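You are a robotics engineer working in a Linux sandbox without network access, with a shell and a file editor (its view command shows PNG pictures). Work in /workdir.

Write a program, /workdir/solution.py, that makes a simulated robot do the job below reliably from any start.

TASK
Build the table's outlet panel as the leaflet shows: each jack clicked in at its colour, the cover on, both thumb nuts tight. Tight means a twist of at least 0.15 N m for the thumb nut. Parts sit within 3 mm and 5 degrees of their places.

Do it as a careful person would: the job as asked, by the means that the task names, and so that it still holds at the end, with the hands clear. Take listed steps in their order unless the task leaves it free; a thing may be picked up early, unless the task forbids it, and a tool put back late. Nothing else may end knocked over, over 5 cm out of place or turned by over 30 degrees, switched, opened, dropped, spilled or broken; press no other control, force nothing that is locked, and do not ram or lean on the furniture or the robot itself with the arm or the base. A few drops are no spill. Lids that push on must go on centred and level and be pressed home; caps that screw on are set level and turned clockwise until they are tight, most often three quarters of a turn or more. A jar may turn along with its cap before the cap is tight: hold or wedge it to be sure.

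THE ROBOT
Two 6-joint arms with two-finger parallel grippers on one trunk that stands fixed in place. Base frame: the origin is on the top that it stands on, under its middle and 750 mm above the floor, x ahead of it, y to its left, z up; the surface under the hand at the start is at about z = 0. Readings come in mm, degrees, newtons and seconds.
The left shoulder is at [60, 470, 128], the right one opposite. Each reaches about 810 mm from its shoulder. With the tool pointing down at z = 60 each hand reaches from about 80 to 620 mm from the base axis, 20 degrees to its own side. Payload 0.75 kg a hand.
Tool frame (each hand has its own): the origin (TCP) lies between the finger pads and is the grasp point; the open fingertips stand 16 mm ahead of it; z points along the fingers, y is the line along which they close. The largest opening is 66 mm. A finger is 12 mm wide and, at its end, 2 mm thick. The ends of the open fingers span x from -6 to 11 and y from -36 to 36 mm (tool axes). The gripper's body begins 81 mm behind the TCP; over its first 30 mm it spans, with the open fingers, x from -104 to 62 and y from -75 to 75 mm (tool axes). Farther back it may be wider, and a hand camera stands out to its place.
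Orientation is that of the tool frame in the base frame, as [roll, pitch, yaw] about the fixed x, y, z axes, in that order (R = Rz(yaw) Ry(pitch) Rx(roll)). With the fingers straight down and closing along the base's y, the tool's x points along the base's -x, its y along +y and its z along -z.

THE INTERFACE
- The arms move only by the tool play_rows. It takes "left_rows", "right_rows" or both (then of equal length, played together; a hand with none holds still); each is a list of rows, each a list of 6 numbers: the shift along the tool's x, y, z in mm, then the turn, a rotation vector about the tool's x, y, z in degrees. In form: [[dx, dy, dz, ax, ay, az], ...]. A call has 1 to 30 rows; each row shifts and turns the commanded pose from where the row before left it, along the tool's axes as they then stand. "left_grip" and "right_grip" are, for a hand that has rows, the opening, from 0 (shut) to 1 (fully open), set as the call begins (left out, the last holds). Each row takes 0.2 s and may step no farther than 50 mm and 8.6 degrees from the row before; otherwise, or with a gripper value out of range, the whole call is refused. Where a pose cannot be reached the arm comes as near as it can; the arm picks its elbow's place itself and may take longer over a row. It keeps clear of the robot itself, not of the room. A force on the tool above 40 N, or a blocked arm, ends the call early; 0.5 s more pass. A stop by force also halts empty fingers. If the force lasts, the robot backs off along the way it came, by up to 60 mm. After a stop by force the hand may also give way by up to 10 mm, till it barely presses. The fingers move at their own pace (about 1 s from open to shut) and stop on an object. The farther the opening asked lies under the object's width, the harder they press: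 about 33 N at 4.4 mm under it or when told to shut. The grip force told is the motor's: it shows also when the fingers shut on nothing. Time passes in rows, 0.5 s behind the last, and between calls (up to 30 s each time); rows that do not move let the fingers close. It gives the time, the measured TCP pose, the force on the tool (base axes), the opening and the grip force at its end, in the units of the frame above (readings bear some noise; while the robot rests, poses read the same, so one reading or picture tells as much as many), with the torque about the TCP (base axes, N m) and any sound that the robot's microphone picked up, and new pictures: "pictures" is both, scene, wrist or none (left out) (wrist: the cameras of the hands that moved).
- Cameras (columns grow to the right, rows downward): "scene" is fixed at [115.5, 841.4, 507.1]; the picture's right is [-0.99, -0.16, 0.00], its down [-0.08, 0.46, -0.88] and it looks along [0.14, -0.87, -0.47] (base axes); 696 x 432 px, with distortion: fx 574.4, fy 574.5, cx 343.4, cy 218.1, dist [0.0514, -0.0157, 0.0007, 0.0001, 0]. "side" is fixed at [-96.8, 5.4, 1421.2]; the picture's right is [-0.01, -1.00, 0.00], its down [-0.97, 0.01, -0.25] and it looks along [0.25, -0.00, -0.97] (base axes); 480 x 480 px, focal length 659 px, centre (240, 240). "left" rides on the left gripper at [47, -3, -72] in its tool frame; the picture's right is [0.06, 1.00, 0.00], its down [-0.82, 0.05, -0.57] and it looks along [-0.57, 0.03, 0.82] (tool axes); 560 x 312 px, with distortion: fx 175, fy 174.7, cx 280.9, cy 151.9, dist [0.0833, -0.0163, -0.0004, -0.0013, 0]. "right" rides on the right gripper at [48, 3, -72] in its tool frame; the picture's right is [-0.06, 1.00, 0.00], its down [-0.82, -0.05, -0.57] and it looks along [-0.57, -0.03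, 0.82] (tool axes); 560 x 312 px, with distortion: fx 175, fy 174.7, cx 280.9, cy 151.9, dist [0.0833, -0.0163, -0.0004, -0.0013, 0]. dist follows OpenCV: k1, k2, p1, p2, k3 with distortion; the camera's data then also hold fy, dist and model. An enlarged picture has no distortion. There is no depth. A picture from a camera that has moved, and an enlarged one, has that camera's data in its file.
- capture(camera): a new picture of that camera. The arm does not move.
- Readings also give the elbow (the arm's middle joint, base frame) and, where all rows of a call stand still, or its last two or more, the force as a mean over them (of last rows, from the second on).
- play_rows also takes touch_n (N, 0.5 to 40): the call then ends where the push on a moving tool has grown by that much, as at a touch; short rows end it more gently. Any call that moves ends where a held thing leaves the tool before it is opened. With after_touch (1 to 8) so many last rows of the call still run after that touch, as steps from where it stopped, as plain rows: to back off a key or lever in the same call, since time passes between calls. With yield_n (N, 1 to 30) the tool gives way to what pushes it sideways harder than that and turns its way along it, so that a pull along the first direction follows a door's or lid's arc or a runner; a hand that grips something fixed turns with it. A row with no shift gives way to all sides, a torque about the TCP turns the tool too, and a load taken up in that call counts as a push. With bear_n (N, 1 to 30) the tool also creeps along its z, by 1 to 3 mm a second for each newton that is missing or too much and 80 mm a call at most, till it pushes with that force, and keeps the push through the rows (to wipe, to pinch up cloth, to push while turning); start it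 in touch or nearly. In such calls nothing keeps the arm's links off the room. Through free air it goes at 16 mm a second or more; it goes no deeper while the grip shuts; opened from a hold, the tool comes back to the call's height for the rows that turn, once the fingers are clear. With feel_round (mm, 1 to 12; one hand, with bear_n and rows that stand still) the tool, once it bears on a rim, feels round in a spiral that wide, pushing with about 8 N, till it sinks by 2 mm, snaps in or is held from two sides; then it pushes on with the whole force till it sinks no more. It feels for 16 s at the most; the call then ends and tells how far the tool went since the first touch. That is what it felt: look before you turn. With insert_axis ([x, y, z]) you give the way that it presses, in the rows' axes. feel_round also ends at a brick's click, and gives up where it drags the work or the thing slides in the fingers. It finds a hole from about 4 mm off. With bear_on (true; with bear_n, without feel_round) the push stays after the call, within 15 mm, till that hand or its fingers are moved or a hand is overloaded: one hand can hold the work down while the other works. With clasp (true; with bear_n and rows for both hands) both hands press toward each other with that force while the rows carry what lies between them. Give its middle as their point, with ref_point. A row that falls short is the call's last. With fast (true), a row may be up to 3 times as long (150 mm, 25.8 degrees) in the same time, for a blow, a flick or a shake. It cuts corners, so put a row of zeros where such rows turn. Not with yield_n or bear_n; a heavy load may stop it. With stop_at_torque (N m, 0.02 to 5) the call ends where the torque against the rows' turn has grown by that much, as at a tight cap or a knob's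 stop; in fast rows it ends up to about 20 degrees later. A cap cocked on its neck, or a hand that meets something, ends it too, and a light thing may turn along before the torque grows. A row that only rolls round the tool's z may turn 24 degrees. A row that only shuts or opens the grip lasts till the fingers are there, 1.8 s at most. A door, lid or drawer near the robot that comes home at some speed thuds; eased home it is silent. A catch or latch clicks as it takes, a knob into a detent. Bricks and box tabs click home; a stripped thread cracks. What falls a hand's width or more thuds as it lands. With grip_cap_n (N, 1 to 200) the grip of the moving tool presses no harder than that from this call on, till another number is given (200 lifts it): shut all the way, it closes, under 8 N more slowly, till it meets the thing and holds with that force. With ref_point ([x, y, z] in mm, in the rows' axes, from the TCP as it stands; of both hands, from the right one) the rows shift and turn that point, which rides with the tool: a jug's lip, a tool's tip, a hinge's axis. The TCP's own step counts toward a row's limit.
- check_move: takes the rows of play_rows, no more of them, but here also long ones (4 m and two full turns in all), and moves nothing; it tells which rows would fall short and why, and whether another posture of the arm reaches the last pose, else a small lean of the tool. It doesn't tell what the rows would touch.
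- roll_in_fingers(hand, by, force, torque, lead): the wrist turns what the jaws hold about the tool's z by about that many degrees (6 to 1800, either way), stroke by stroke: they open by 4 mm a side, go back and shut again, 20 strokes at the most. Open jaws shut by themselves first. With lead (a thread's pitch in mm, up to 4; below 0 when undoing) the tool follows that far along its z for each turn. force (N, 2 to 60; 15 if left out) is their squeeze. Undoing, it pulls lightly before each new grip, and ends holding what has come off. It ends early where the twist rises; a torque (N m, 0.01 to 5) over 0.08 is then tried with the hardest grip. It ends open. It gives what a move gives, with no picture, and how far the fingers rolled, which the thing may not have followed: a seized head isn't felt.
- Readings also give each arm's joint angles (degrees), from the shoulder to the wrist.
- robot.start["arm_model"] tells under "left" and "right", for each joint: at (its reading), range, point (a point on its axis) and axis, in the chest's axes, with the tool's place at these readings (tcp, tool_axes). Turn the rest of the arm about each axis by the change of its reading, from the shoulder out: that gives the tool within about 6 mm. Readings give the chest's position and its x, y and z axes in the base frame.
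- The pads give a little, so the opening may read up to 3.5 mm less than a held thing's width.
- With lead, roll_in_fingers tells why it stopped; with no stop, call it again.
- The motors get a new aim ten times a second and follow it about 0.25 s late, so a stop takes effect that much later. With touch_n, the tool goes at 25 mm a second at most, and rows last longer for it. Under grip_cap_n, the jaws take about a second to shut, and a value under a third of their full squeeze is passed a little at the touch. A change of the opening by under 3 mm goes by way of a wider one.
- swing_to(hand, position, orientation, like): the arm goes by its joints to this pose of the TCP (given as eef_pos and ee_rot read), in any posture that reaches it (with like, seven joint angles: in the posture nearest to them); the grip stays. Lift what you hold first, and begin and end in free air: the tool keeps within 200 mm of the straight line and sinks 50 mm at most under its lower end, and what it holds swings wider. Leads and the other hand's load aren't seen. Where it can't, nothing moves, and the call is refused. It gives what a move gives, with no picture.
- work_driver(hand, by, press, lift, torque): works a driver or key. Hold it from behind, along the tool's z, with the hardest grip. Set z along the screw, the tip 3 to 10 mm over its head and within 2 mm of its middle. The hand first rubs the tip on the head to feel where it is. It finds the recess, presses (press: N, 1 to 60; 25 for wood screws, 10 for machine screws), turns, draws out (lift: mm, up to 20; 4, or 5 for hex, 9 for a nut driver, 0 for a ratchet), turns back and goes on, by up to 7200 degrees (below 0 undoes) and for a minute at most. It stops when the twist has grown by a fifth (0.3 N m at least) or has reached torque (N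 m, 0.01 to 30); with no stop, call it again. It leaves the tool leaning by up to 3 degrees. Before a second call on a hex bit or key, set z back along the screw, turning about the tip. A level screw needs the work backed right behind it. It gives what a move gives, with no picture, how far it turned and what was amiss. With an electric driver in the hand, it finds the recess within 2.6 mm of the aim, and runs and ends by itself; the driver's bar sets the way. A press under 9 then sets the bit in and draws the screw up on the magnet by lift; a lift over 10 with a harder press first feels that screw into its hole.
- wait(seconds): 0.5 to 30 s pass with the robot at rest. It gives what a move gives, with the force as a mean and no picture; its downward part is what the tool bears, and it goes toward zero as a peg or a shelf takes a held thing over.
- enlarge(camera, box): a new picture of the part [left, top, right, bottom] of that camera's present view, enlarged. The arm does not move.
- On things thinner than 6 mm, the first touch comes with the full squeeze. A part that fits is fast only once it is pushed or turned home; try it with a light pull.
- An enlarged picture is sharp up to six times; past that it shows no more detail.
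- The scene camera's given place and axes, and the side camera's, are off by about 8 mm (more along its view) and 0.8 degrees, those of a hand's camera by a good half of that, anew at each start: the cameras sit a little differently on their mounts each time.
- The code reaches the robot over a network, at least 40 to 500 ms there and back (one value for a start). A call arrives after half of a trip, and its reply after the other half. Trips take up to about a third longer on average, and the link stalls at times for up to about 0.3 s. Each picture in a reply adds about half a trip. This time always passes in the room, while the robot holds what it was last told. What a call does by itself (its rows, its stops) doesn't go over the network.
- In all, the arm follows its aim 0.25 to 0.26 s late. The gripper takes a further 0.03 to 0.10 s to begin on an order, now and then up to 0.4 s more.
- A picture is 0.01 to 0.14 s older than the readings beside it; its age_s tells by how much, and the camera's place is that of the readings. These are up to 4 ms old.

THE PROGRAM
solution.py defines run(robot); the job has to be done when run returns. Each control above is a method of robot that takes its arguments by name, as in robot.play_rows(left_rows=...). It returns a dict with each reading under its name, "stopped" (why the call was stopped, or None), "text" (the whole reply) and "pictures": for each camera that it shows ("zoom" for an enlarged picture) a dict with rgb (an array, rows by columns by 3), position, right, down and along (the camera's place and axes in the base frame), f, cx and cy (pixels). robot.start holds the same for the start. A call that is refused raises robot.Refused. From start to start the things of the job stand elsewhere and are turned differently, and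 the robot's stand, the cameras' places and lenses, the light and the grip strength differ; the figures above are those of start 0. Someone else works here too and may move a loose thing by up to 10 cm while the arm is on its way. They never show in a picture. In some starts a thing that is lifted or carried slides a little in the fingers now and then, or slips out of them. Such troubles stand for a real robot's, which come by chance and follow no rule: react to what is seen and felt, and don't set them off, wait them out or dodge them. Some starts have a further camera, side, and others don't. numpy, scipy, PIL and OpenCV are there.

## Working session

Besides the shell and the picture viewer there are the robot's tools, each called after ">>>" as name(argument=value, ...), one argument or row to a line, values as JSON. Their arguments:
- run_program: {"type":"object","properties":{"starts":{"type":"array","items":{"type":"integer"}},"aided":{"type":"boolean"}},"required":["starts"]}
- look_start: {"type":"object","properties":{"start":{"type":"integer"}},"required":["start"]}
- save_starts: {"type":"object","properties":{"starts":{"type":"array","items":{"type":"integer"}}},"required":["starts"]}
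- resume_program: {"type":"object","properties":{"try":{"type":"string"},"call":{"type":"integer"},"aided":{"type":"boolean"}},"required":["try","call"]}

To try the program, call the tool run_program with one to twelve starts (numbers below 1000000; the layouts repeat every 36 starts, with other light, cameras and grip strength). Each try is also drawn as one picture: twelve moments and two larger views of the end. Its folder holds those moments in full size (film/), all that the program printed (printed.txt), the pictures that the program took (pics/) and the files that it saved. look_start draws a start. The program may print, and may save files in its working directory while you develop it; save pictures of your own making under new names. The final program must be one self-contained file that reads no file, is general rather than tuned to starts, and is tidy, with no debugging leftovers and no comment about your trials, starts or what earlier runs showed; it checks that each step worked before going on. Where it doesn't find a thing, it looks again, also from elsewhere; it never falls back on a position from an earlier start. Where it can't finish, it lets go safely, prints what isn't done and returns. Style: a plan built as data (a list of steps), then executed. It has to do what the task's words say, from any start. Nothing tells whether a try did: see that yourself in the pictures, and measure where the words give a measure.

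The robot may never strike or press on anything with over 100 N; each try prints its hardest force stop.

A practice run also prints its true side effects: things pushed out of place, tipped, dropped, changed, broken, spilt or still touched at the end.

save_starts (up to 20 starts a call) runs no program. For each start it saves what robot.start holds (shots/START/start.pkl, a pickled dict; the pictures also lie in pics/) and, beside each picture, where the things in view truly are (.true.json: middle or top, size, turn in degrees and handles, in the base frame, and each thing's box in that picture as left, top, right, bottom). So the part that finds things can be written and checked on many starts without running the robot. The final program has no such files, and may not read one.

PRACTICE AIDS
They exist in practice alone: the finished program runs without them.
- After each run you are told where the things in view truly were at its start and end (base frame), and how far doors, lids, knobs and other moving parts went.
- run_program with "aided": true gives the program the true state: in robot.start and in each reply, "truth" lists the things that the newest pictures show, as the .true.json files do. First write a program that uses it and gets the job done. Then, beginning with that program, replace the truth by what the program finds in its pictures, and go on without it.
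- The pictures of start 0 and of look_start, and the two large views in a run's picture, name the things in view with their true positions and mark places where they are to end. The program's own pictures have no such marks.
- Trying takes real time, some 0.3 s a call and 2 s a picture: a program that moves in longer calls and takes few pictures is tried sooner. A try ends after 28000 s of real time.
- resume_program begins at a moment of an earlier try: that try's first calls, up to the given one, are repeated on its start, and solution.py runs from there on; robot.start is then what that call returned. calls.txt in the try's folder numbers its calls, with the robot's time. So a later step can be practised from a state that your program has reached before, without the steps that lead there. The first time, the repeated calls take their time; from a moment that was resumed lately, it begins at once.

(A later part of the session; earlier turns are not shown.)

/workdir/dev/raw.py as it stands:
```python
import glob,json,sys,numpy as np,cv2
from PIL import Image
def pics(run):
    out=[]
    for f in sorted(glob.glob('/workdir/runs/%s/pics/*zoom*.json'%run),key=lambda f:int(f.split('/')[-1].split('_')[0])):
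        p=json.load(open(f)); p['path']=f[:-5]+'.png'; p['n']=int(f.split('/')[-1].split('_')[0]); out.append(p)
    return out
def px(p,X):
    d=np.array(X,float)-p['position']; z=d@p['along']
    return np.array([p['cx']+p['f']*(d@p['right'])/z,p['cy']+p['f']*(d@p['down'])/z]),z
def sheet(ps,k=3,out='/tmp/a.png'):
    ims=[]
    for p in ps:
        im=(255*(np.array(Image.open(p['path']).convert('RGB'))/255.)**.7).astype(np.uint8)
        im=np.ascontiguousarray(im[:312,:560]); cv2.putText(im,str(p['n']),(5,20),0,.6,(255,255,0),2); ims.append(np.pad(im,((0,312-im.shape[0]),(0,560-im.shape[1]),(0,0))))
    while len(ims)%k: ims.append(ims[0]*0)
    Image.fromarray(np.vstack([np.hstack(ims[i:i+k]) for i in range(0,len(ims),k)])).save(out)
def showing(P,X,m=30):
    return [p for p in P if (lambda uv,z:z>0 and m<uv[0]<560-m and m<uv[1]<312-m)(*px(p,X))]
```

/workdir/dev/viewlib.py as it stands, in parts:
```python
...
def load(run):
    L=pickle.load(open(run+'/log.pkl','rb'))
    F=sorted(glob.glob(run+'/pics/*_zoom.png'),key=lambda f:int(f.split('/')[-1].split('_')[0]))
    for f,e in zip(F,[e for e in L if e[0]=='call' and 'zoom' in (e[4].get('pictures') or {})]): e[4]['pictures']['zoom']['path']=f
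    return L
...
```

```bash
cd /workdir/dev; python3 - <<'E'
from raw import *
P=pics('033_start32')
S=showing(P,(370,-660,10),10)
print([(p['n'],np.round(p['position']).astype(int).tolist()) for p in S])
sheet(S[:5]+S[-4:])
P=pics('033_start35')
S=showing(P,(636,64,20),10)
print([(p['n'],np.round(p['position']).astype(int).tolist()) for p in S])
sheet([p for p in S if p['n']>250][:9],out='/tmp/b.png')
E
python3 - <<'E'
import json,glob
for s in (32,35):
    seen={}
    for f in glob.glob(f'/workdir/shots/{s}/pics/*.true.json'):
        for t in json.load(open(f))['things']: seen[(t['name'],tuple(t['centre']))]=t
    print([k for k in seen if 'nut' in k[0] or 'leaf' in k[0]])
E
```

```text
[(44, [288, -61, 246]), (95, [225, -409, 357]), (105, [350, -400, 357]), (110, [336, -581, 358]), (113, [446, -583, 354]), (167, [296, -490, 359]), (170, [229, -638, 358]), (172, [387, -636, 354]), (175, [427, -466, 353]), (1197, [224, -408, 356]), (1208, [350, -399, 358]), (1210, [337, -578, 358]), (1212, [444, -580, 355]), (1331, [298, -489, 359]), (1334, [228, -638, 361]), (1336, [385, -637, 357]), (1338, [426, -462, 357]), (1378, [224, -410, 358]), (1389, [350, -402, 358]), (1391, [336, -582, 359]), (1393, [445, -584, 354]), (1512, [296, -489, 358]), (1515, [228, -636, 359]), (1517, [386, -637, 358]), (1519, [429, -466, 355]), (1559, [224, -408, 357]), (1570, [348, -402, 359]), (1572, [335, -579, 359]), (1574, [445, -581, 353]), (1692, [298, -490, 357]), (1695, [228, -639, 359]), (1697, [384, -638, 357]), (1699, [428, -464, 356]), (1726, [294, -605, 196]), (1742, [224, -408, 358]), (1753, [350, -401, 358]), (1755, [335, -578, 360]), (1757, [443, -584, 356]), (1855, [138, -584, 356]), (1875, [298, -489, 358]), (1878, [227, -639, 359]), (1880, [385, -638, 356]), (1882, [427, -463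, 354]), (1908, [291, -603, 195]), (1924, [224, -408, 357]), (1936, [352, -400, 357]), (1938, [336, -582, 358]), (1940, [445, -584, 356]), (2058, [300, -489, 358]), (2061, [230, -639, 358]), (2063, [386, -636, 357]), (2065, [428, -465, 355]), (2091, [294, -604, 195]), (2107, [224, -408, 357]), (2118, [349, -401, 360]), (2120, [336, -580, 360]), (2122, [443, -583, 354]), (2238, [299, -490, 356]), (2241, [229, -639, 358]), (2243, [386, -635, 356]), (2245, [429, -462, 354]), (2285, [224, -409, 356]), (2296, [350, -399, 358]), (2298, [336, -580, 360]), (2300, [446, -582, 355]), (2418, [298, -490, 359]), (2421, [228, -638, 358]), (2423, [385, -636, 355]), (2425, [427, -464, 357]), (2452, [293, -604, 196]), (2468, [223, -408, 357]), (2479, [349, -401, 359]), (2481, [337, -581, 358]), (2483, [445, -583, 354]), (2601, [297, -490, 356]), (2604, [229, -636, 357]), (2606, [384, -636, 358]), (2608, [428, -465, 356]), (2634, [292, -605, 197]), (2650, [224, -409, 356]), (2661, [349, -402, 359]), (2663, [337, -581, 359]), (2665, [446, -583, 355]), (2783, [297, -490, 358]), (2786, [228, -637, 359]), (2788, [384, -636, 358]), (2790, [425, -463, 356]), (2816, [292, -603, 195])]
[(7, [353, -90, 298]), (106, [390, 166, 334]), (108, [482, 319, 336]), (150, [244, -67, 340]), (152, [389, -169, 340]), (154, [480, -318, 335]), (165, [461, 152, 184]), (215, [384, -163, 301]), (249, [384, -164, 302]), (308, [468, 82, 141]), (311, [468, 82, 100]), (319, [382, -162, 302]), (323, [476, 142, 190]), (325, [437, 173, 276]), (327, [424, 175, 300]), (329, [490, 179, 266]), (331, [448, 224, 310]), (333, [396, 104, 263]), (335, [505, 140, 173]), (337, [407, 94, 209]), (342, [514, 147, 176]), (344, [492, 94, 190]), (346, [528, 200, 149]), (350, [553, 277, 231]), (354, [506, 148, 210]), (356, [477, 105, 216]),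 (359, [538, 191, 212]), (477, [382, -164, 301]), (531, [246, -67, 343]), (535, [480, -320, 339]), (566, [390, 167, 329]), (568, [484, 322, 331]), (587, [385, -160, 301]), (593, [506, -284, 277]), (605, [382, -162, 300]), (611, [513, -290, 276]), (651, [243, -64, 339]), (653, [387, -169, 339]), (655, [479, -322, 340]), (686, [388, 168, 332]), (688, [481, 320, 336]), (701, [384, -162, 301]), (707, [514, -291, 278]), (810, [414, 260, 345]), (817, [482, -115, 197]), (825, [386, -163, 300]), (831, [513, -290, 277]), (871, [242, -66, 340]), (873, [389, -170, 340]), (875, [479, -321, 341]), (905, [391, 166, 330]), (907, [484, 323, 336]), (924, [386, -161, 299]), (952, [385, -161, 300]), (998, [245, -65, 339]), (1000, [388, -170, 342]), (1002, [479, -322, 341]), (1034, [389, 167, 335]), (1036, [482, 320, 331])]
[]
[]
```

View /tmp/a.png

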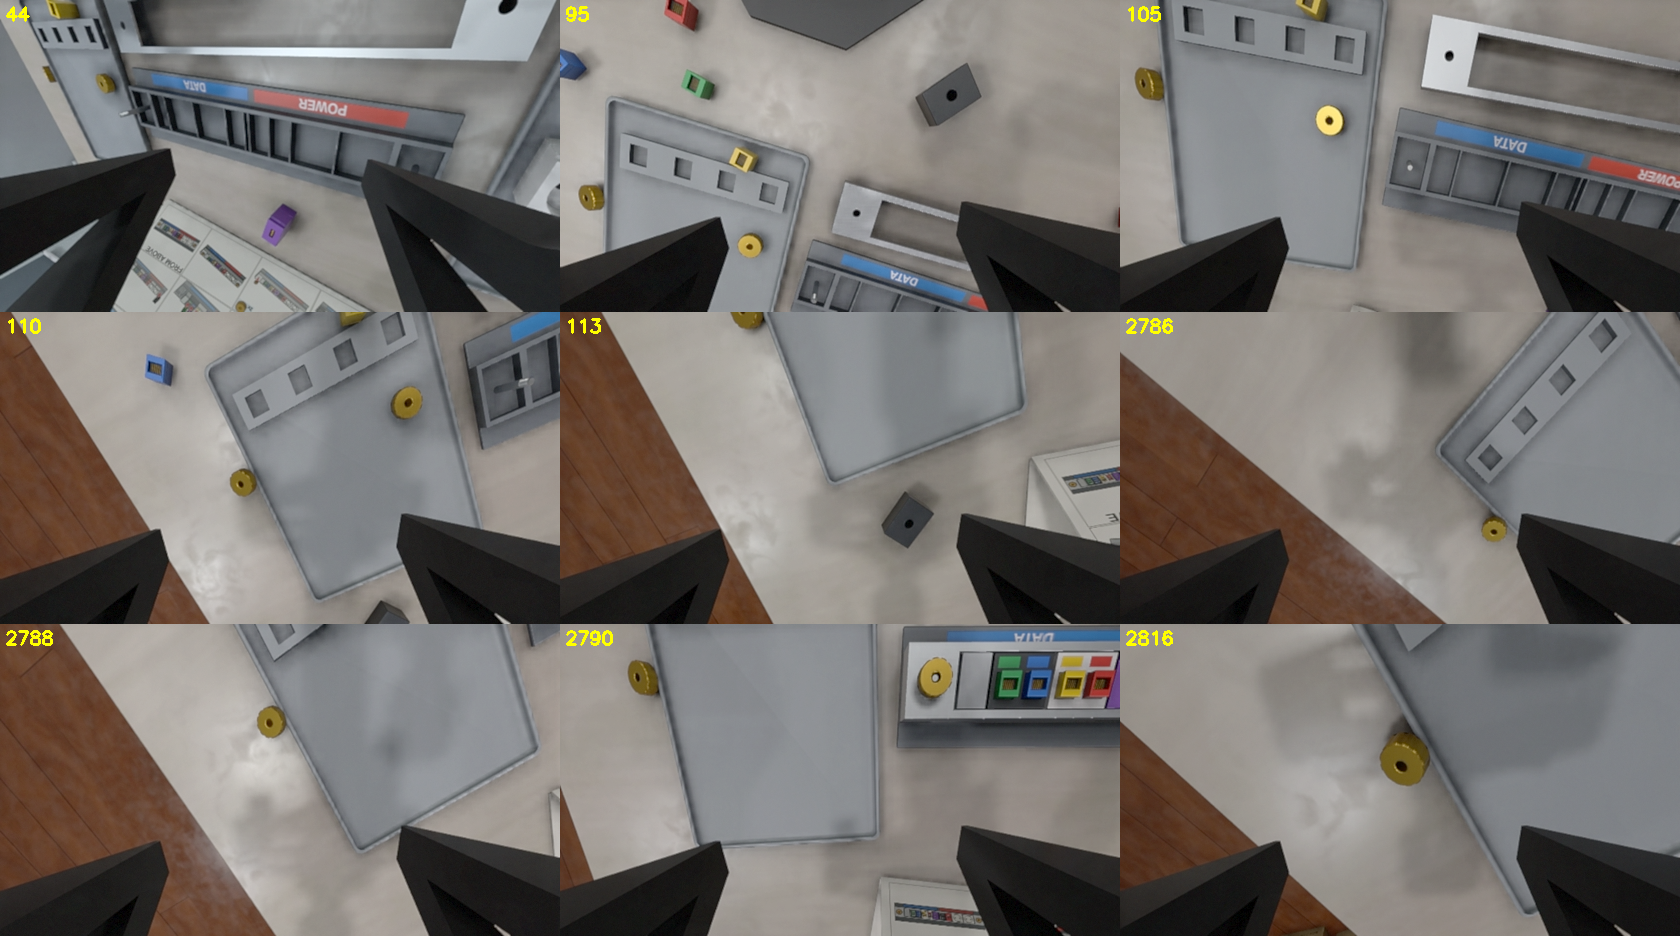

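View /tmp/b.png

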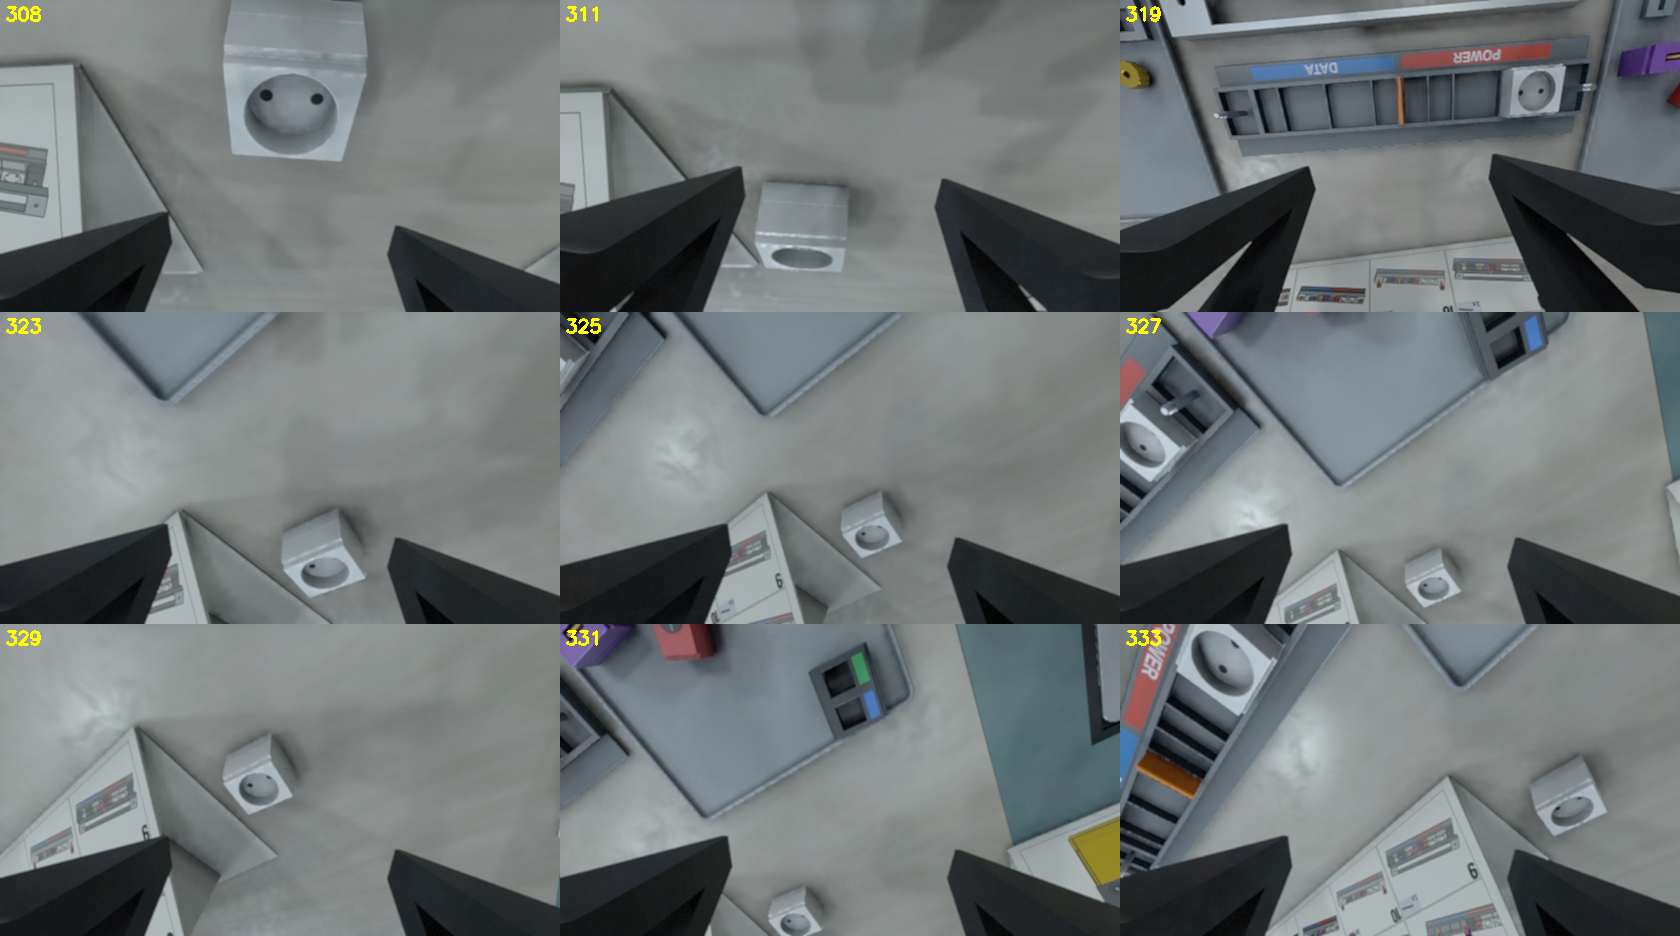

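```bash
cd /workdir/dev; python3 - <<'E'
from raw import *
P=pics('033_start33')
print([(p['n'],np.round(p['position']).astype(int).tolist()) for p in P if 140<p['n']<330])
P=pics('033_start35')
print([(p['n'],np.round(p['position']).astype(int).tolist()) for p in P if 160<p['n']<310])
E
diff /tmp/src_bak11/h_plan.py ../src/h_plan.py; diff /tmp/src_bak11/k_fit.py ../src/k_fit.py | grep '^<' | head -120
```

```text
[(142, [391, -252, 367]), (144, [269, -135, 368]), (147, [128, -83, 372]), (150, [242, -70, 342]), (152, [385, -172, 342]), (154, [476, -321, 340]), (157, [502, -495, 338]), (162, [305, 130, 194]), (164, [306, 133, 140]), (171, [406, -110, 174]), (173, [405, -110, 142]), (176, [405, -110, 136]), (178, [405, -110, 137]), (180, [404, -110, 136]), (187, [402, -111, 165]), (195, [385, -141, 304]), (197, [364, -160, 227]), (199, [358, -119, 184]), (201, [354, -114, 143]), (204, [352, -117, 143]), (210, [448, -125, 164]), (213, [449, -125, 132]), (215, [455, -124, 133]), (217, [456, -125, 131]), (223, [456, -126, 172]), (226, [456, -125, 140]), (228, [456, -125, 132]), (230, [456, -126, 130]), (236, [458, -126, 166]), (251, [97, 61, 184]), (255, [97, 60, 141]), (263, [170, 6, 161]), (265, [168, 5, 129]), (272, [153, -25, 177]), (274, [154, -25, 137]), (281, [401, -22, 192]), (283, [400, -25, 160]), (285, [399, -24, 132]), (291, [400, -25, 163]), (297, [141, 43, 172]), (299, [145, 43, 126]), (305, [404, -99, 185]), (308, [401, -97, 155]), (310, [400, -98, 125]), (312, [401, -97, 123]), (314, [401, -97, 126]), (316, [400, -99, 124]), (323, [402, -97, 155]), (328, [439, 104, 153])]
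[(163, [419, 244, 205]), (165, [461, 152, 184]), (168, [266, 134, 204]), (170, [265, 136, 203]), (173, [242, 372, 205]), (179, [295, 108, 192]), (181, [300, 112, 139]), (183, [300, 108, 136]), (185, [297, 111, 139]), (188, [300, 110, 140]), (196, [383, -143, 176]), (199, [385, -142, 145]), (201, [384, -134, 135]), (207, [386, -136, 164]), (215, [384, -163, 301]), (217, [347, -199, 222]), (220, [340, -160, 186]), (222, [339, -153, 144]), (228, [340, -161, 167]), (230, [340, -162, 136]), (233, [339, -162, 136]), (235, [338, -162, 136]), (241, [339, -163, 166]), (249, [384, -164, 302]), (251, [347, -198, 221]), (253, [347, -162, 188]), (255, [346, -164, 145]), (262, [348, -162, 169]), (264, [346, -162, 137]), (266, [347, -160, 137]), (268, [347, -161, 138]), (275, [348, -163, 168]), (279, [470, -48, 180]), (281, [470, -48, 138]), (288, [381, -3, 190]), (290, [382, -4, 161]), (292, [382, 0, 133]), (294, [384, -3, 131]), (296, [383, -1, 131]), (303, [384, -2, 163]), (308, [468, 82, 141])]
5,10c5,9
< # clear: the height above its seat at which it clears all else; play: how roomy the way in is; stages: for each
< # rim on the way in, the height at which it is lined up, and the gates (aim, limit) that it must then sink to.
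< Kind = namedtuple("Kind", "tip across turns slide clear play stages")
< INTO_BAY = (17, ((4, 7.5), (-2, 4)))
< MODULE = Kind(17, {1: 0}, (0, 180), (3, 0.3, 3, 0.4, 5, 0.4), 40, 1.0, (INTO_BAY,))
< JACK = MODULE._replace(tip=21.5, across={1: 0, 0: 5}, clear=20, stages=((23, ((10, 13.5), (-2, 10))),))
---
> # clear: the height above its seat at which it clears all else; play: how roomy the way in is; height: where above
> # its seat it is lined up; gates: the heights (aim, limit) that it must then sink to, one after the other.
> Kind = namedtuple("Kind", "tip across turns slide clear play height gates")
> MODULE = Kind(17, {1: 0}, (0, 180), (3, 0.3, 3, 0.4, 5, 0.4), 40, 1.0, 17, ((4, 7.5), (-2, 4)))
> JACK = MODULE._replace(tip=21.5, across={1: 0, 0: 5}, clear=20, height=23, gates=((10, 13.5), (-2, 10)))
14c13
<     "end block": MODULE._replace(clear=48, stages=((51, ((37, 41), (28, 31.5))), INTO_BAY)),
---
>     "end block": MODULE._replace(clear=48, height=51, gates=((37, 41), (28, 31.5), (7, 13))),
16,17c15,16
<     "cover": Kind(8, {1: 0}, (0, 180), (3, 0.3, 1, 0.3, 2, 0.4), 36, 1.0, ((28, ((14, 17.5), (7, 10.5), (-3, 3.7))),)),
<     "nut": Kind(3, {1: 0}, (0, 120, 240), (2.5, 0.3, 1, 0.2, 0.2, 0.2), 7, 1.5, ((10, ((-1, 7),)),))}
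---
>     "cover": Kind(8, {1: 0}, (0, 180), (3, 0.3, 1, 0.3, 2, 0.4), 36, 1.0, 28, ((14, 17.5), (7, 10.5), (-3, 3.7))),
>     "nut": Kind(3, {1: 0}, (0, 120, 240), (2.5, 0.3, 1, 0.2, 0.2, 0.2), 7, 1.5, 10, ((-1, 7),))}
43c42,43
<         self.axes, self.halves = np.array([T[:3, :3] for T, _, _ in boxes]), np.array([np.subtract(hi, lo) / 2 for _, lo, hi in boxes])
---
>         self.axes = np.array([T[:3, :3] for T, _, _ in boxes])
>         self.halves = np.array([np.subtract(hi, lo) / 2 for _, lo, hi in boxes])
52c52,53
<         gaps = [(norm(np.maximum(beyond, 0), 1) + np.minimum(beyond.max(1), 0)).min(initial=self.AMPLE), 2 * points[:, 2].min() + 2]
---
>         gaps = [(norm(np.maximum(beyond, 0), 1) + np.minimum(beyond.max(1), 0)).min(initial=self.AMPLE),
>                 2 * points[:, 2].min() + 2]
111c112,113
<         price = {size[axis] + play: room.cost(T @ hold, size[axis] + play) + extra + 40 * by_its_ends for play, extra in ((14, 0), (7, 6))}
---
>         price = {size[axis] + play: room.cost(T @ hold, size[axis] + play) + extra + 40 * by_its_ends
>                  for play, extra in ((14, 0), (7, 6))}
< BORE_PLAY = 1.1
< NUDGES = np.array(list(product(np.linspace(-2.4, 2.4, 25), repeat=2)))
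<     """Where a way in most likely is, given the tries that missed it; nudge is the best next aim, off the seat."""
<     def __init__(self, play, hold, likeliest):
<         self.play, self.odds = play, bell(NUDGES @ levelled(hold)[:2, :2] - likeliest, (0.8, 0.5))
<         return pose((*(self.play * NUDGES[(bell(NUDGES[:, None] - NUDGES, 0.5) @ self.odds).argmax()]), 0))
< 
<     def guided_to(self, reached):
<         """Weighs in where a stud in the middle of the way in let the thing get to."""
<         away = self.nudge[:2, 3] - self.play * NUDGES
<         expected = self.play * NUDGES + away * BORE_PLAY / np.maximum(norm(away), BORE_PLAY)[:, None]
<         self.odds *= 0.05 + bell(expected - reached[:2, 3], 0.5)
<         for T, weight in ((reached, 0.8), (self.nudge, 0.5)):
<             self.odds *= 1 - weight * bell(NUDGES - T[:2, 3] / self.play, 0.5)
<     def line_up(self, base, seat, height, far, least, guided):
<         """Brings the held thing this high over its seat, or, guided by a stud, without leaving that.
< 
<         Tells whether the pictures show it there."""
<         run, run_up = (1, 0) if guided else (max(24, kind.clear + 5 - height), RUN_UP)
<             arm.settle_on(raised(base.T @ seat @ self.hold, height), run, run_up=run_up)
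<             if self.offset(base.T @ seat)[2, 3] > height + 6:
<             if self.miss(base.T @ seat) < (0.65 if height < 40 else 0.9) + 0.15 * attempt or (guided and attempt):
<     def goes_in(self, base, seat, odds):
<         far, near, clearest = self.hover(base.T @ seat @ odds.nudge, kind.clear + 8)
<         for stage, (height, gates) in enumerate(kind.stages):
<             guided = stage > 0
<             for retry in range(6 if guided else 1):
<                 least = 0 if guided and not retry else max(clearest - 0.25, 0.5)
<                 if not self.line_up(base, seat @ odds.nudge, height, far, least, guided):
<                     return False if retry else None
<                 sank = self.sinks(base.T @ seat @ odds.nudge, gates)
<                 note("down", self.held.name, odds.nudge[:2, 3], step_of(self.offset(base.T @ seat)), self.busy.reply[self.busy.hand + "_force"], sank)
<                 if sank:
<                     break
<                 if guided:
<                     odds.guided_to(self.offset(base.T @ seat))
<                 odds.missed_at(self.offset(base.T @ seat))
<             else:
<                 return False
<         return True
<         arm, name, blind = self.busy, self.held.name, 0
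<         odds = Odds(KINDS[name].play, self.hold, self.dice.normal(0, 0.15 * min(self.tries, 3), 2))
<         for _ in range((8 if lean_of(self.hold) > 163 else 4) // len(KINDS[name].stages)):
<             home = self.goes_in(base, seat, odds)
<             note("try", name, home)
<             if home:
<                 reached = self.offset(base.T @ seat)
<                 if holds():
<                     return
<                 odds.missed_at(reached)
<         room, on_base = self.room(cover), inv(base.T) @ cover.T
<         grasp = best_route(grasps(self.arms, cover, cover.T, room, True), [base.T @ swing @ on_base], room)[1]
```

```bash
cd /workdir/dev; python3 - <<'E'
from raw import *
P=pics('033_start33')
sheet([p for p in P if p['n'] in (164,180,187,199,204,213,217,230,236)])
P=pics('033_start35')
sheet([p for p in P if p['n'] in (188,201,207,222,235,241,255,268,275)],out='/tmp/b.png')
E
grep -h "barrier" /workdir/runs/03[01]_start*/notes.txt /workdir/runs/02[6-9]_start*/notes.txt | grep -E "down|SEATED" | cut -c1-140 | tail -70
```

```text
157 220 down barrier [0. 0.] [ 0.2 -0.2  0.4  0.1  0.2 -0.1] [6.2, -5.6, 9.3] True
161 224 SEATED barrier [-0.4 -0.5 -1.1  0.  -0.3 -0.2]
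159 225 down barrier [0. 0.] [ 0.8  0.5  0.  -0.1 -0.2  0. ] [2.7, 2.6, 4.5] True
163 230 SEATED barrier [-0.1  0.6 -0.8 -0.  -0.  -0.2]
264 351 down barrier [0. 0.] [-0.9  0.5 -1.6  0.1 -0.   0.2] [0.8, -0.8, 6.1] True
268 356 SEATED barrier [-0.2  0.3 -1.   0.  -0.2  0.7]
163 217 down barrier [0. 0.] [-0.1 -0.4  0.3  0.3  0.1 -0. ] [1.2, -1.1, 8.6] True
199 274 down barrier [0.  0.2] [-0.3  0.6 -0.2  0.1 -0.   0. ] [1.4, 2.2, 8.9] True
203 278 SEATED barrier [-0.4  0.3 -0.8 -0.1  0.3  0.2]
166 197 down barrier [0. 0.] [ 0.3 -0.5  0.2 -0.1 -0.1 -0. ] [1.7, -0.6, 7.3] True
170 201 SEATED barrier [-0.9 -0.2 -1.   0.   0.2  0.1]
150 223 down barrier [0. 0.] [ 0.1 -0.2 -2.  -0.1  0.1 -0.1] [1.8, -2.4, 3.7] True
154 228 SEATED barrier [ 0.5 -0.2 -0.8 -0.   0.   0.5]
158 251 down barrier [0. 0.] [ 0.2 -0.7 -2.6 -0.  -0.1 -0. ] [-3.5, 4.5, 3.3] True
162 256 SEATED barrier [-0.1  0.3  0.2  0.5  0.1  0.5]
151 201 down barrier [0. 0.] [ 0.6  0.3  8.3  0.  -0.   0.1] [0.2, 0.4, 7.8] False
166 221 down barrier [-0.2 -0.4] [ 0.4 -0.  -0.9  0.1 -0.1 -0.1] [6.5, -12.0, 10.9] True
170 226 SEATED barrier [ 1.3  0.8  0.3 -0.2 -0.6  0.4]
162 232 down barrier [0. 0.] [-0.3 -0.8  0.7  0.1  0.1 -0.2] [6.5, -6.5, 9.7] True
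166 237 SEATED barrier [-0.3 -0.4 -0.   0.1  0.1 -0.1]
157 188 down barrier [0. 0.] [-0.5  0.3  1.2 -0.  -0.1  0. ] [-1.2, 1.2, 5.8] True
161 192 SEATED barrier [ 0.1  0.1 -1.2 -0.2  0.1  0.1]
158 221 down barrier [0. 0.] [ 0.6 -0.4  0.5 -0.3 -0.3 -0. ] [5.9, -6.6, 10.2] True
162 226 SEATED barrier [ 0.8  0.2  0.4 -0.1  0.2 -0.2]
264 324 down barrier [0. 0.] [ 0.4  0.4  1.   0.1 -0.1 -0.2] [1.7, 2.9, 12.4] True
268 328 SEATED barrier [-1.4  0.4 -2.1  0.3 -0.1 -0.2]
164 222 down barrier [0. 0.] [-0.9 -0.8  0.2  0.2  0.1 -0.3] [3.5, -3.4, 10.5] True
168 226 SEATED barrier [-0.1 -0.4 -1.2  0.   0.2  0.2]
162 263 down barrier [0. 0.] [ 0.6 -0.3 -1.1 -0.2  0.1  0.2] [1.9, -1.8, 4.2] True
166 268 SEATED barrier [-0.3 -0.9  1.7  0.1  0.7 -0. ]
154 189 down barrier [0. 0.] [ 0.3 -0.1  0.2  0.1  0.1 -0.2] [0.9, -1.2, 7.3] True
158 193 SEATED barrier [-0.1 -0.1 -0.8  0.   0.3 -0.7]
151 249 down barrier [0. 0.] [ 1.1  0.7  0.1 -0.1 -0.3  0.2] [1.5, 0.8, 8.3] True
155 254 SEATED barrier [ 0.3 -0.3  2.2  0.   0.1 -0.1]
162 263 down barrier [0. 0.] [ 0.8  1.4 11.   0.1 -0.5  0.1] [6.8, -9.8, 12.9] False
174 283 down barrier [0. 0.] [ 2.8  1.2 11.7  0.3 -0.6 -0.1] [8.2, -13.0, 11.2] False
185 301 down barrier [-0.2  0. ] [ 0.   0.8  0.8  0.1 -0.2 -0. ] [6.5, -10.5, 10.5] True
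189 306 SEATED barrier [ 0.1  0.2 -0.5 -0.  -0.1  0.2]
315 437 down barrier [0.2 0. ] [-1.2 -0.4 -0.4  0.3 -0.   0.1] [2.3, 2.0, 6.5] True
319 441 SEATED barrier [ 0.1 -0.5  4.5 -0.  -0.1 -0.2]
349 486 down barrier [0.2 0.2] [-2.5 -2.7  9.8  0.4  0.4  0.5] [-0.7, 2.5, 12.9] False
362 506 down barrier [0.2 0.2] [ 0.2  0.2 -1.   0.3  0.2 -0.1] [1.7, 3.1, 8.3] True
366 510 SEATED barrier [ 0.7 -1.   3.2 -0.3 -0.7  0.3]
166 265 down barrier [0. 0.] [-0.1  0.2 -0.2  0.1  0.1  0.5] [1.5, -1.3, 6.4] True
170 269 SEATED barrier [-1.4  0.9  1.3 -0.3  2.4  0.1]
160 254 down barrier [0. 0.] [ 0.1 -0.2 -0.2 -0.1  0.   0.1] [8.1, -11.0, 10.8] True
164 260 SEATED barrier [-0.9 -0.4 -1.   0.3  0.3  1.2]
159 251 down barrier [0. 0.] [ 0.3 -0.4 -1.   0.1 -0.1 -0.3] [3.4, -2.6, 5.6] True
163 256 SEATED barrier [ 0.4 -0.3 -0.4  0.  -0.1 -0.1]
161 280 down barrier [0. 0.] [-0.   0.6  0.8 -0.   0.3  0.2] [4.0, 2.4, 11.6] True
165 284 SEATED barrier [-1.3 -1.2  2.8 -0.4  3.6  0. ]
157 252 down barrier [0. 0.] [ 0.4  0.4  0.   0.1 -0.  -0.1] [7.4, -10.8, 11.4] True
161 257 SEATED barrier [-0.   0.1 -1.5  0.  -0.1  0.1]
269 459 down barrier [0. 0.] [ 0.4  0.2 -0.2 -0.1 -0.2  0.3] [1.6, -2.9, 6.5] True
273 464 SEATED barrier [ 0.4  0.2 -0.2 -0.  -0.1 -0. ]
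158 235 down barrier [0. 0.] [ 0.5 -1.6 -1.4 -0.4  0.2 -0. ] [2.1, -4.3, 5.7] True
162 239 SEATED barrier [-0.8  0.3  0.2 -0.3  0.9  0.3]
153 256 down barrier [0. 0.] [-0.1  0.6  0.5  0.1  0.  -0. ] [-2.2, 3.5, 6.7] True
157 261 SEATED barrier [-0.5  0.9  0.6 -0.  -0.2 -0.1]
267 350 down barrier [0. 0.] [ 0.5  3.1 10.1  0.7 -0.2  0.4] [6.6, -12.4, 12.7] False
282 372 down barrier [0. 0.] [ 0.2 -0.1 -1.   0.1 -0.2  0.1] [2.2, -3.4, 7.0] True
286 376 SEATED barrier [-0.1  0.5 -1.4  0.1  0.   0.8]
164 252 down barrier [0. 0.] [ 0.6  0.8  0.6  0.  -0.1 -0.2] [1.9, -2.6, 7.3] True
168 257 SEATED barrier [ 0.3  0.3 -0.4 -0.  -0.1  0.2]
238 517 down barrier [0. 0.] [-0.3  0.3  0.2  0.   0.1  0. ] [-0.5, 0.1, 8.9] True
242 523 SEATED barrier [-0.1 -0.5  2.8  0.2  0.3  0.2]
279 509 down barrier [0.2 0.4] [-0.7  0.1 -0.7  0.   0.2 -0.3] [7.8, 10.3, 10.4] True
283 514 SEATED barrier [-0.3  1.1  2.2  0.3  1.2 -0.7]
192 300 down barrier [-0.2  0.2] [ 0.3  1.  -0.8  0.2  0.1  0.1] [3.9, -11.0, 8.9] True
196 304 SEATED barrier [-0.6  1.2  0.8 -0.2 -0.  -0.6]
```

View /tmp/a.png

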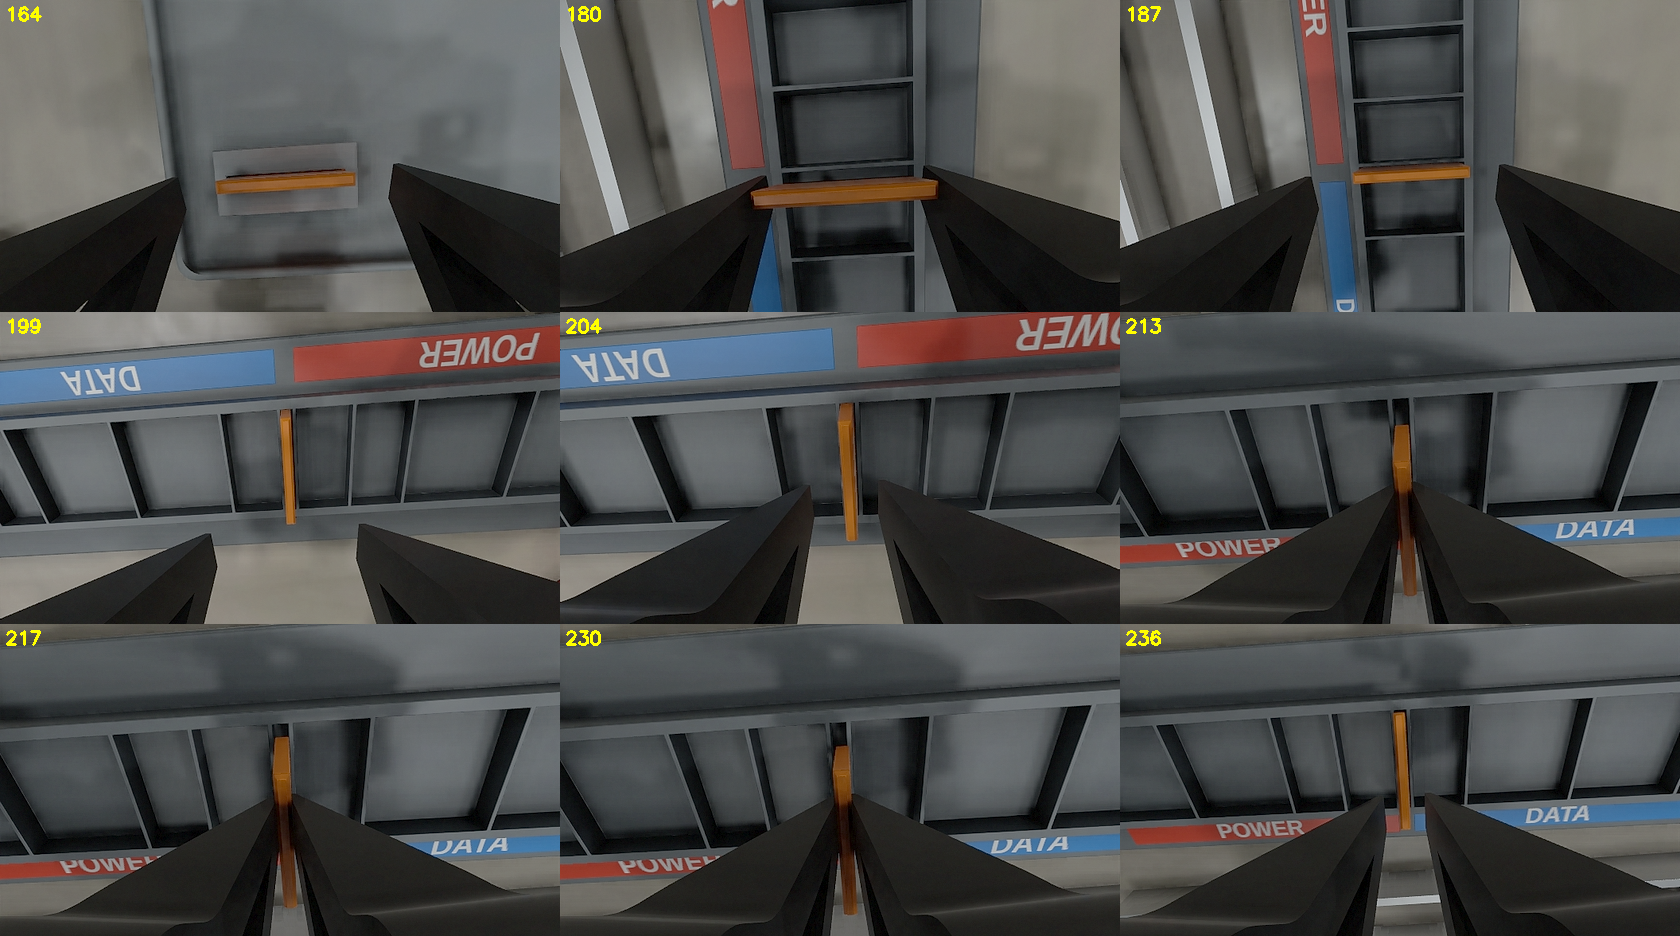

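View /tmp/b.png

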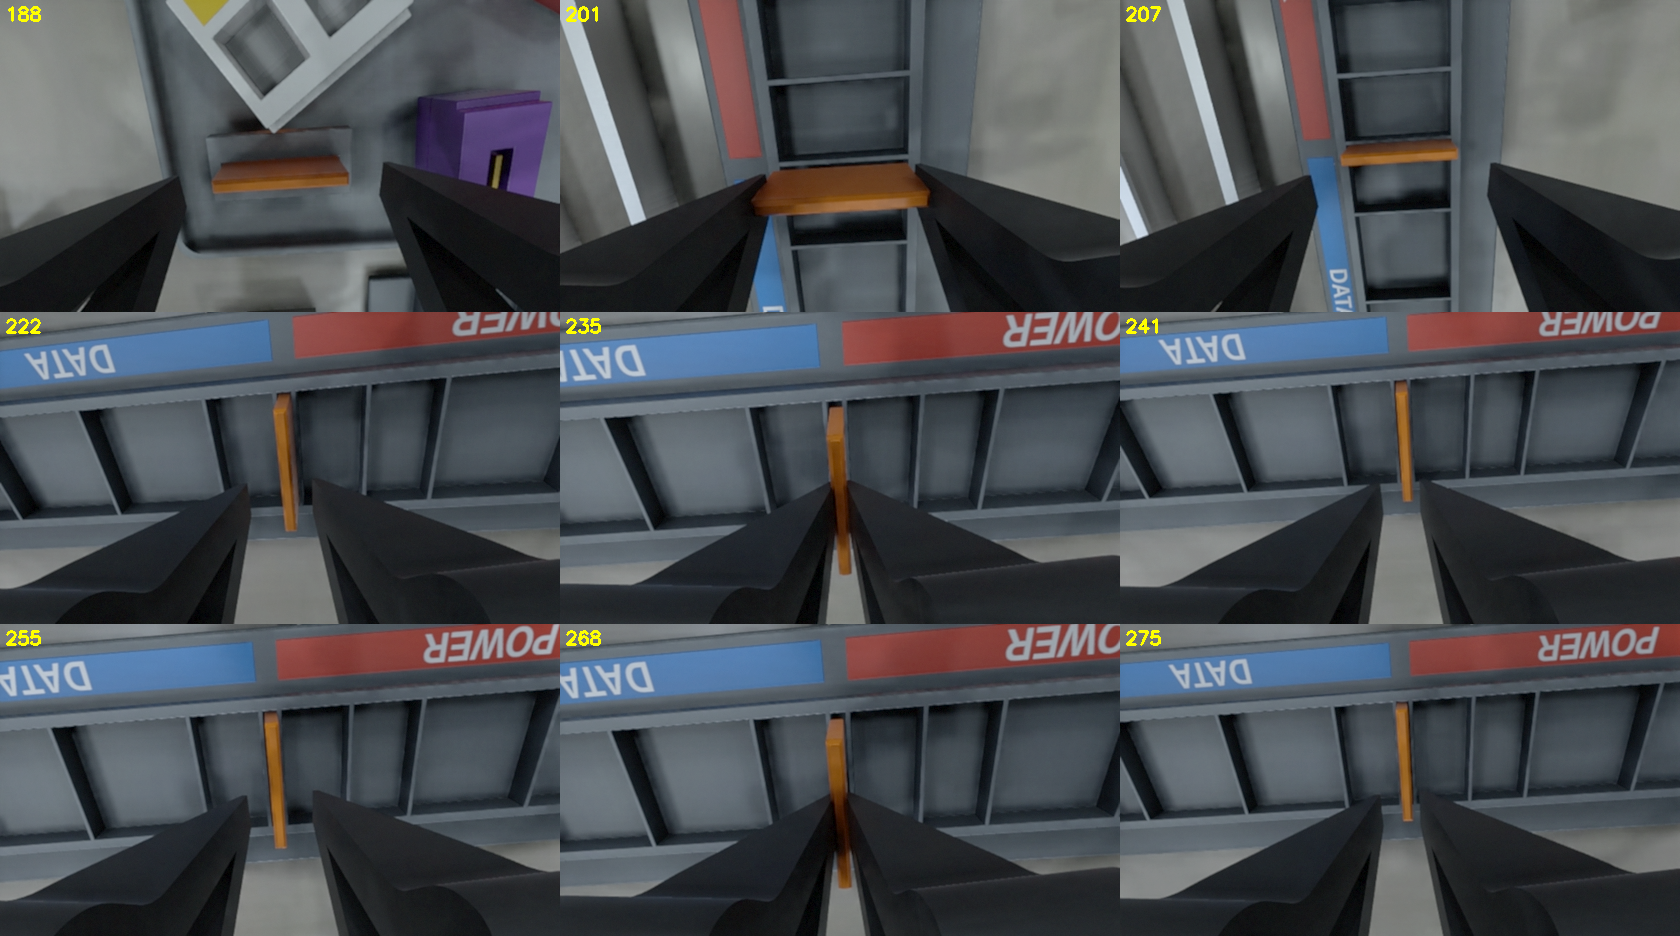

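```bash
cd /workdir/dev; python3 - <<'E'
from raw import *
P=pics('033_start33')
S=showing(P,(400,-120,30),10)
print([(p['n'],np.round(p['position']).astype(int).tolist()) for p in S if 236<p['n']<900])
S=[p for p in S if p['n']>236]
sheet([S[i] for i in (0,1,4,8,12,16,22,28,34)])
E
```

```text
[(357, [406, -40, 187]), (359, [406, -39, 156]), (361, [406, -37, 126]), (363, [406, -40, 123]), (365, [408, -38, 125]), (367, [406, -38, 126]), (374, [406, -38, 156]), (388, [383, -139, 304]), (429, [407, -63, 190]), (431, [407, -62, 158]), (433, [404, -62, 126]), (435, [406, -63, 127]), (441, [406, -63, 157]), (475, [404, -97, 189]), (477, [405, -95, 158]), (479, [407, -94, 127]), (485, [405, -93, 156]), (679, [403, -229, 193]), (681, [405, -229, 162]), (683, [404, -230, 158]), (685, [404, -228, 158]), (687, [403, -229, 158]), (711, [404, -255, 194]), (713, [404, -254, 162]), (869, [304, -177, 164]), (877, [407, -79, 184]), (879, [406, -79, 153]), (881, [406, -79, 141]), (888, [407, -78, 186]), (890, [407, -78, 157]), (892, [406, -82, 143]), (894, [406, -82, 142]), (897, [406, -82, 142])]
```

View /tmp/a.png

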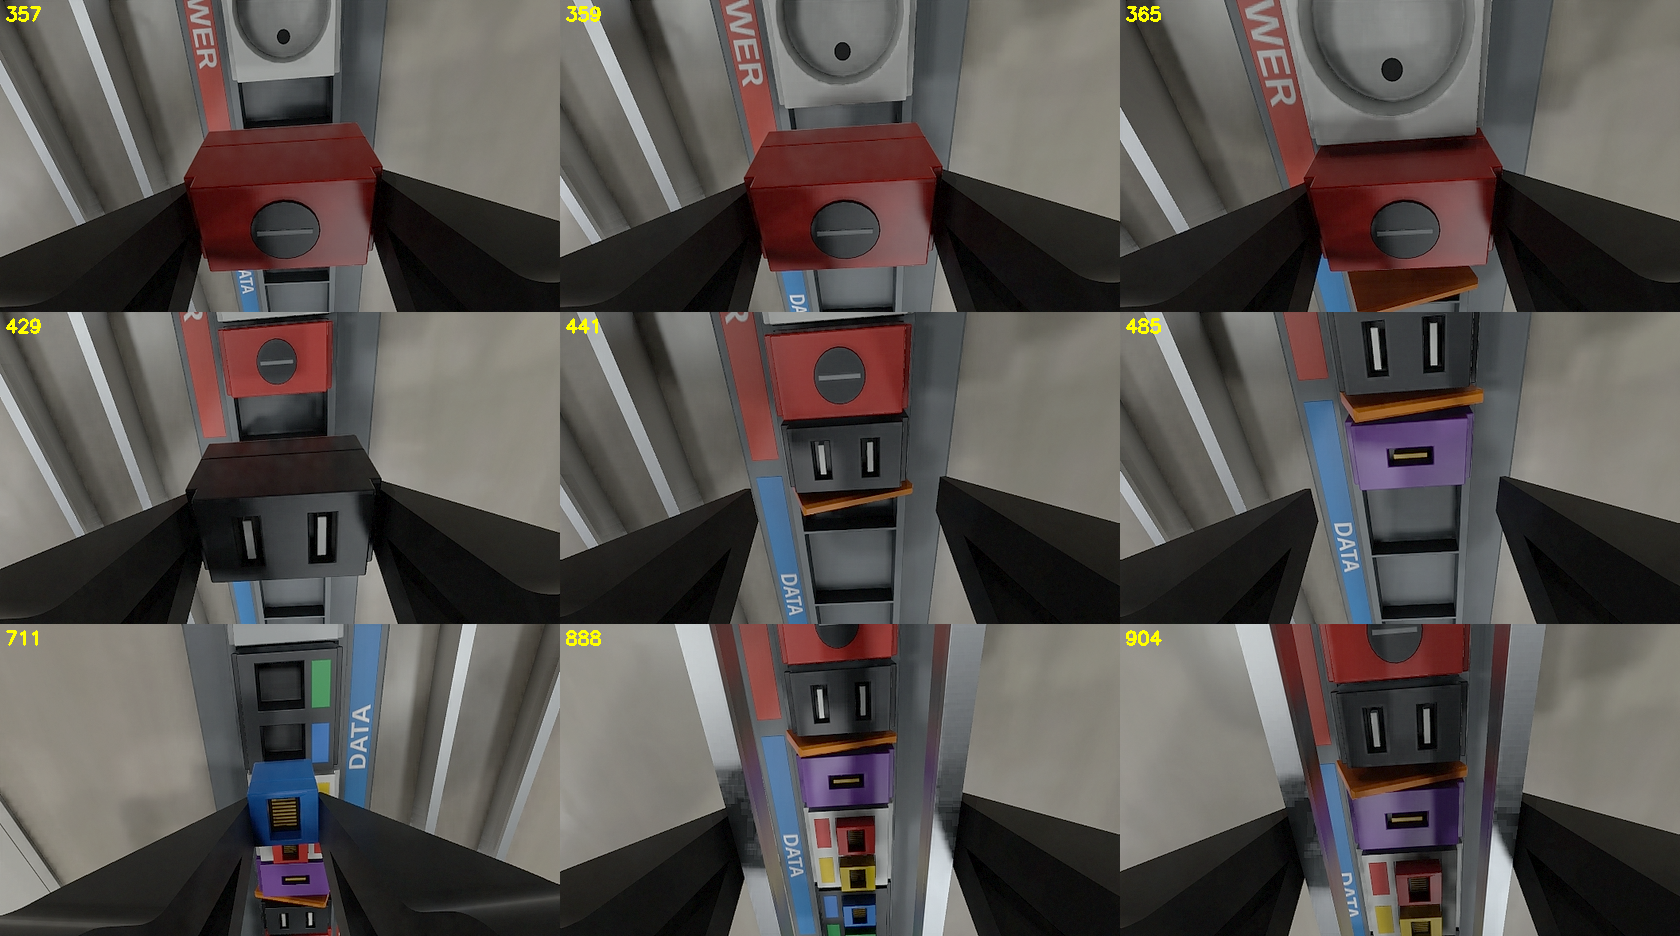

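```bash
cd /workdir/dev; diff /tmp/src_bak10/h_plan.py ../src/h_plan.py | grep -A3 -B3 -i "skew\|cramped\|tilt, share"; diff /tmp/src_bak10/j_work.py ../src/j_work.py | grep -A8 -B3 "dragged"; cat t117.py | head -40; cat ds.py | head -40
```

```text
>         price = {size[axis] + play: room.cost(T @ hold, size[axis] + play) + extra + 40 * by_its_ends
>                  for play, extra in ((14, 0), (7, 6))}
126c128
<     for tilt, share, play in product((20, 30), (0, 0.25, 0.5), (8, 4)):
---
>     for tilt, share, play in product((20, 30), (0, 0.25, 0.5), (8, 4)) if arm.cramped(thing.T) else ():
from ds import *
for run in ('031_start49','031_start55','031_start58','031_start41','031_start37','031_start81'):
    b,L,C=bench(run,16); cover=b.part_for('cover',b.chassis.T); base=b.chassis; room=b.room(cover)
    print(run,[(g.arm.hand,round(lean_of(g.hold)-180),round(g.cost)) for g in grasps(b.arms,cover,cover.T,room,True)[:3]],b.spare_reach(base.T@flat(-STUD_X,0,COVER_TOP)))
    for x in (-115,115):
        holds = [holding(heading, tilt, (x, 0, COVER_FOOT + 12)) for heading in (0, 180) for tilt in range(-30, 31, 5)]
        k=lambda pair: posture(pair[0], base.T @ pair[1]) + room.cost(base.T @ pair[1], FULL_OPENING) - lean_of(pair[1])
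        p=min(product(b.arms,holds),key=k); print('  ',x,p[0].hand,round(k(p)+180),round(lean_of(p[1])-180),round(yaw_of(p[1])))
o=Odds(1,holding(0,0,np.zeros(3)),np.array([.7,-.7]),np.zeros(2)); r=np.random.default_rng(0)
for i in range(8): print(o.nudge[:2,3],end=' '); o.missed_at(pose((*(o.nudge[:2,3]-o.inward+r.normal(0,.6,2)),0)))
from vis import *
import os
cv2.setNumThreads(1)
exec(open('/workdir/src/z_plan.py').read())
_src=open('/workdir/dev/logger.py').read(); exec(_src[_src.index('def restore'):])
def bench(run,tag='cal'):
    s=int(run.split('start')[1]); L=load('/workdir/runs/'+run); C=calls(L)
    class R:
        start=pickle.load(open('/workdir/shots/%d/start.pkl'%(s%36 if s%36<18 else 0),'rb'))
    b=Fitter(R); restore(b,'/workdir/runs/%s/state_%s.pkl'%(run,tag)); return b,L,C
def view_at(b,C,n):
    m=n
    while 'left_eef_pos' not in C[m][4]: m-=1
    arm=b.arms[C[n][3]['camera']=='right']; arm.read(C[m][4])
    v=View(zoomof(C,n),arm.tool@arm.mount,[(fingers(arm.opening),arm.tool)]); v.n=n; return v
def wide_views(b,C,lo,hi):
    return [view_at(b,C,n) for n in C if lo<=n<=hi and C[n][2]=='enlarge' and tuple(C[n][3]['box'])==tuple(map(float,WIDE_BOX))]
def first_survey(run):
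    b,L,C=bench(run); n=int([l for l in open('/workdir/runs/'+run+'/notes.txt') if ' cand ' in l][0].split()[0])
    V=wide_views(b,C,0,n); V=[v for v in V if norm(v.on_plane(v.centre,20)-v.camera[:3,3])>280]
    s=int(run.split('start')[1]); tr=truth(s); off=b.chassis.T[:3,3]-tr[0][1][:3,3]; off[2]=0
    return b,C,V,[(n,pose(off)@T,t) for n,T,t in tr[1:]]
RUNS=['020_start%d'%s for s in range(6)]+['021_start%d'%s for s in range(6,15)]
```

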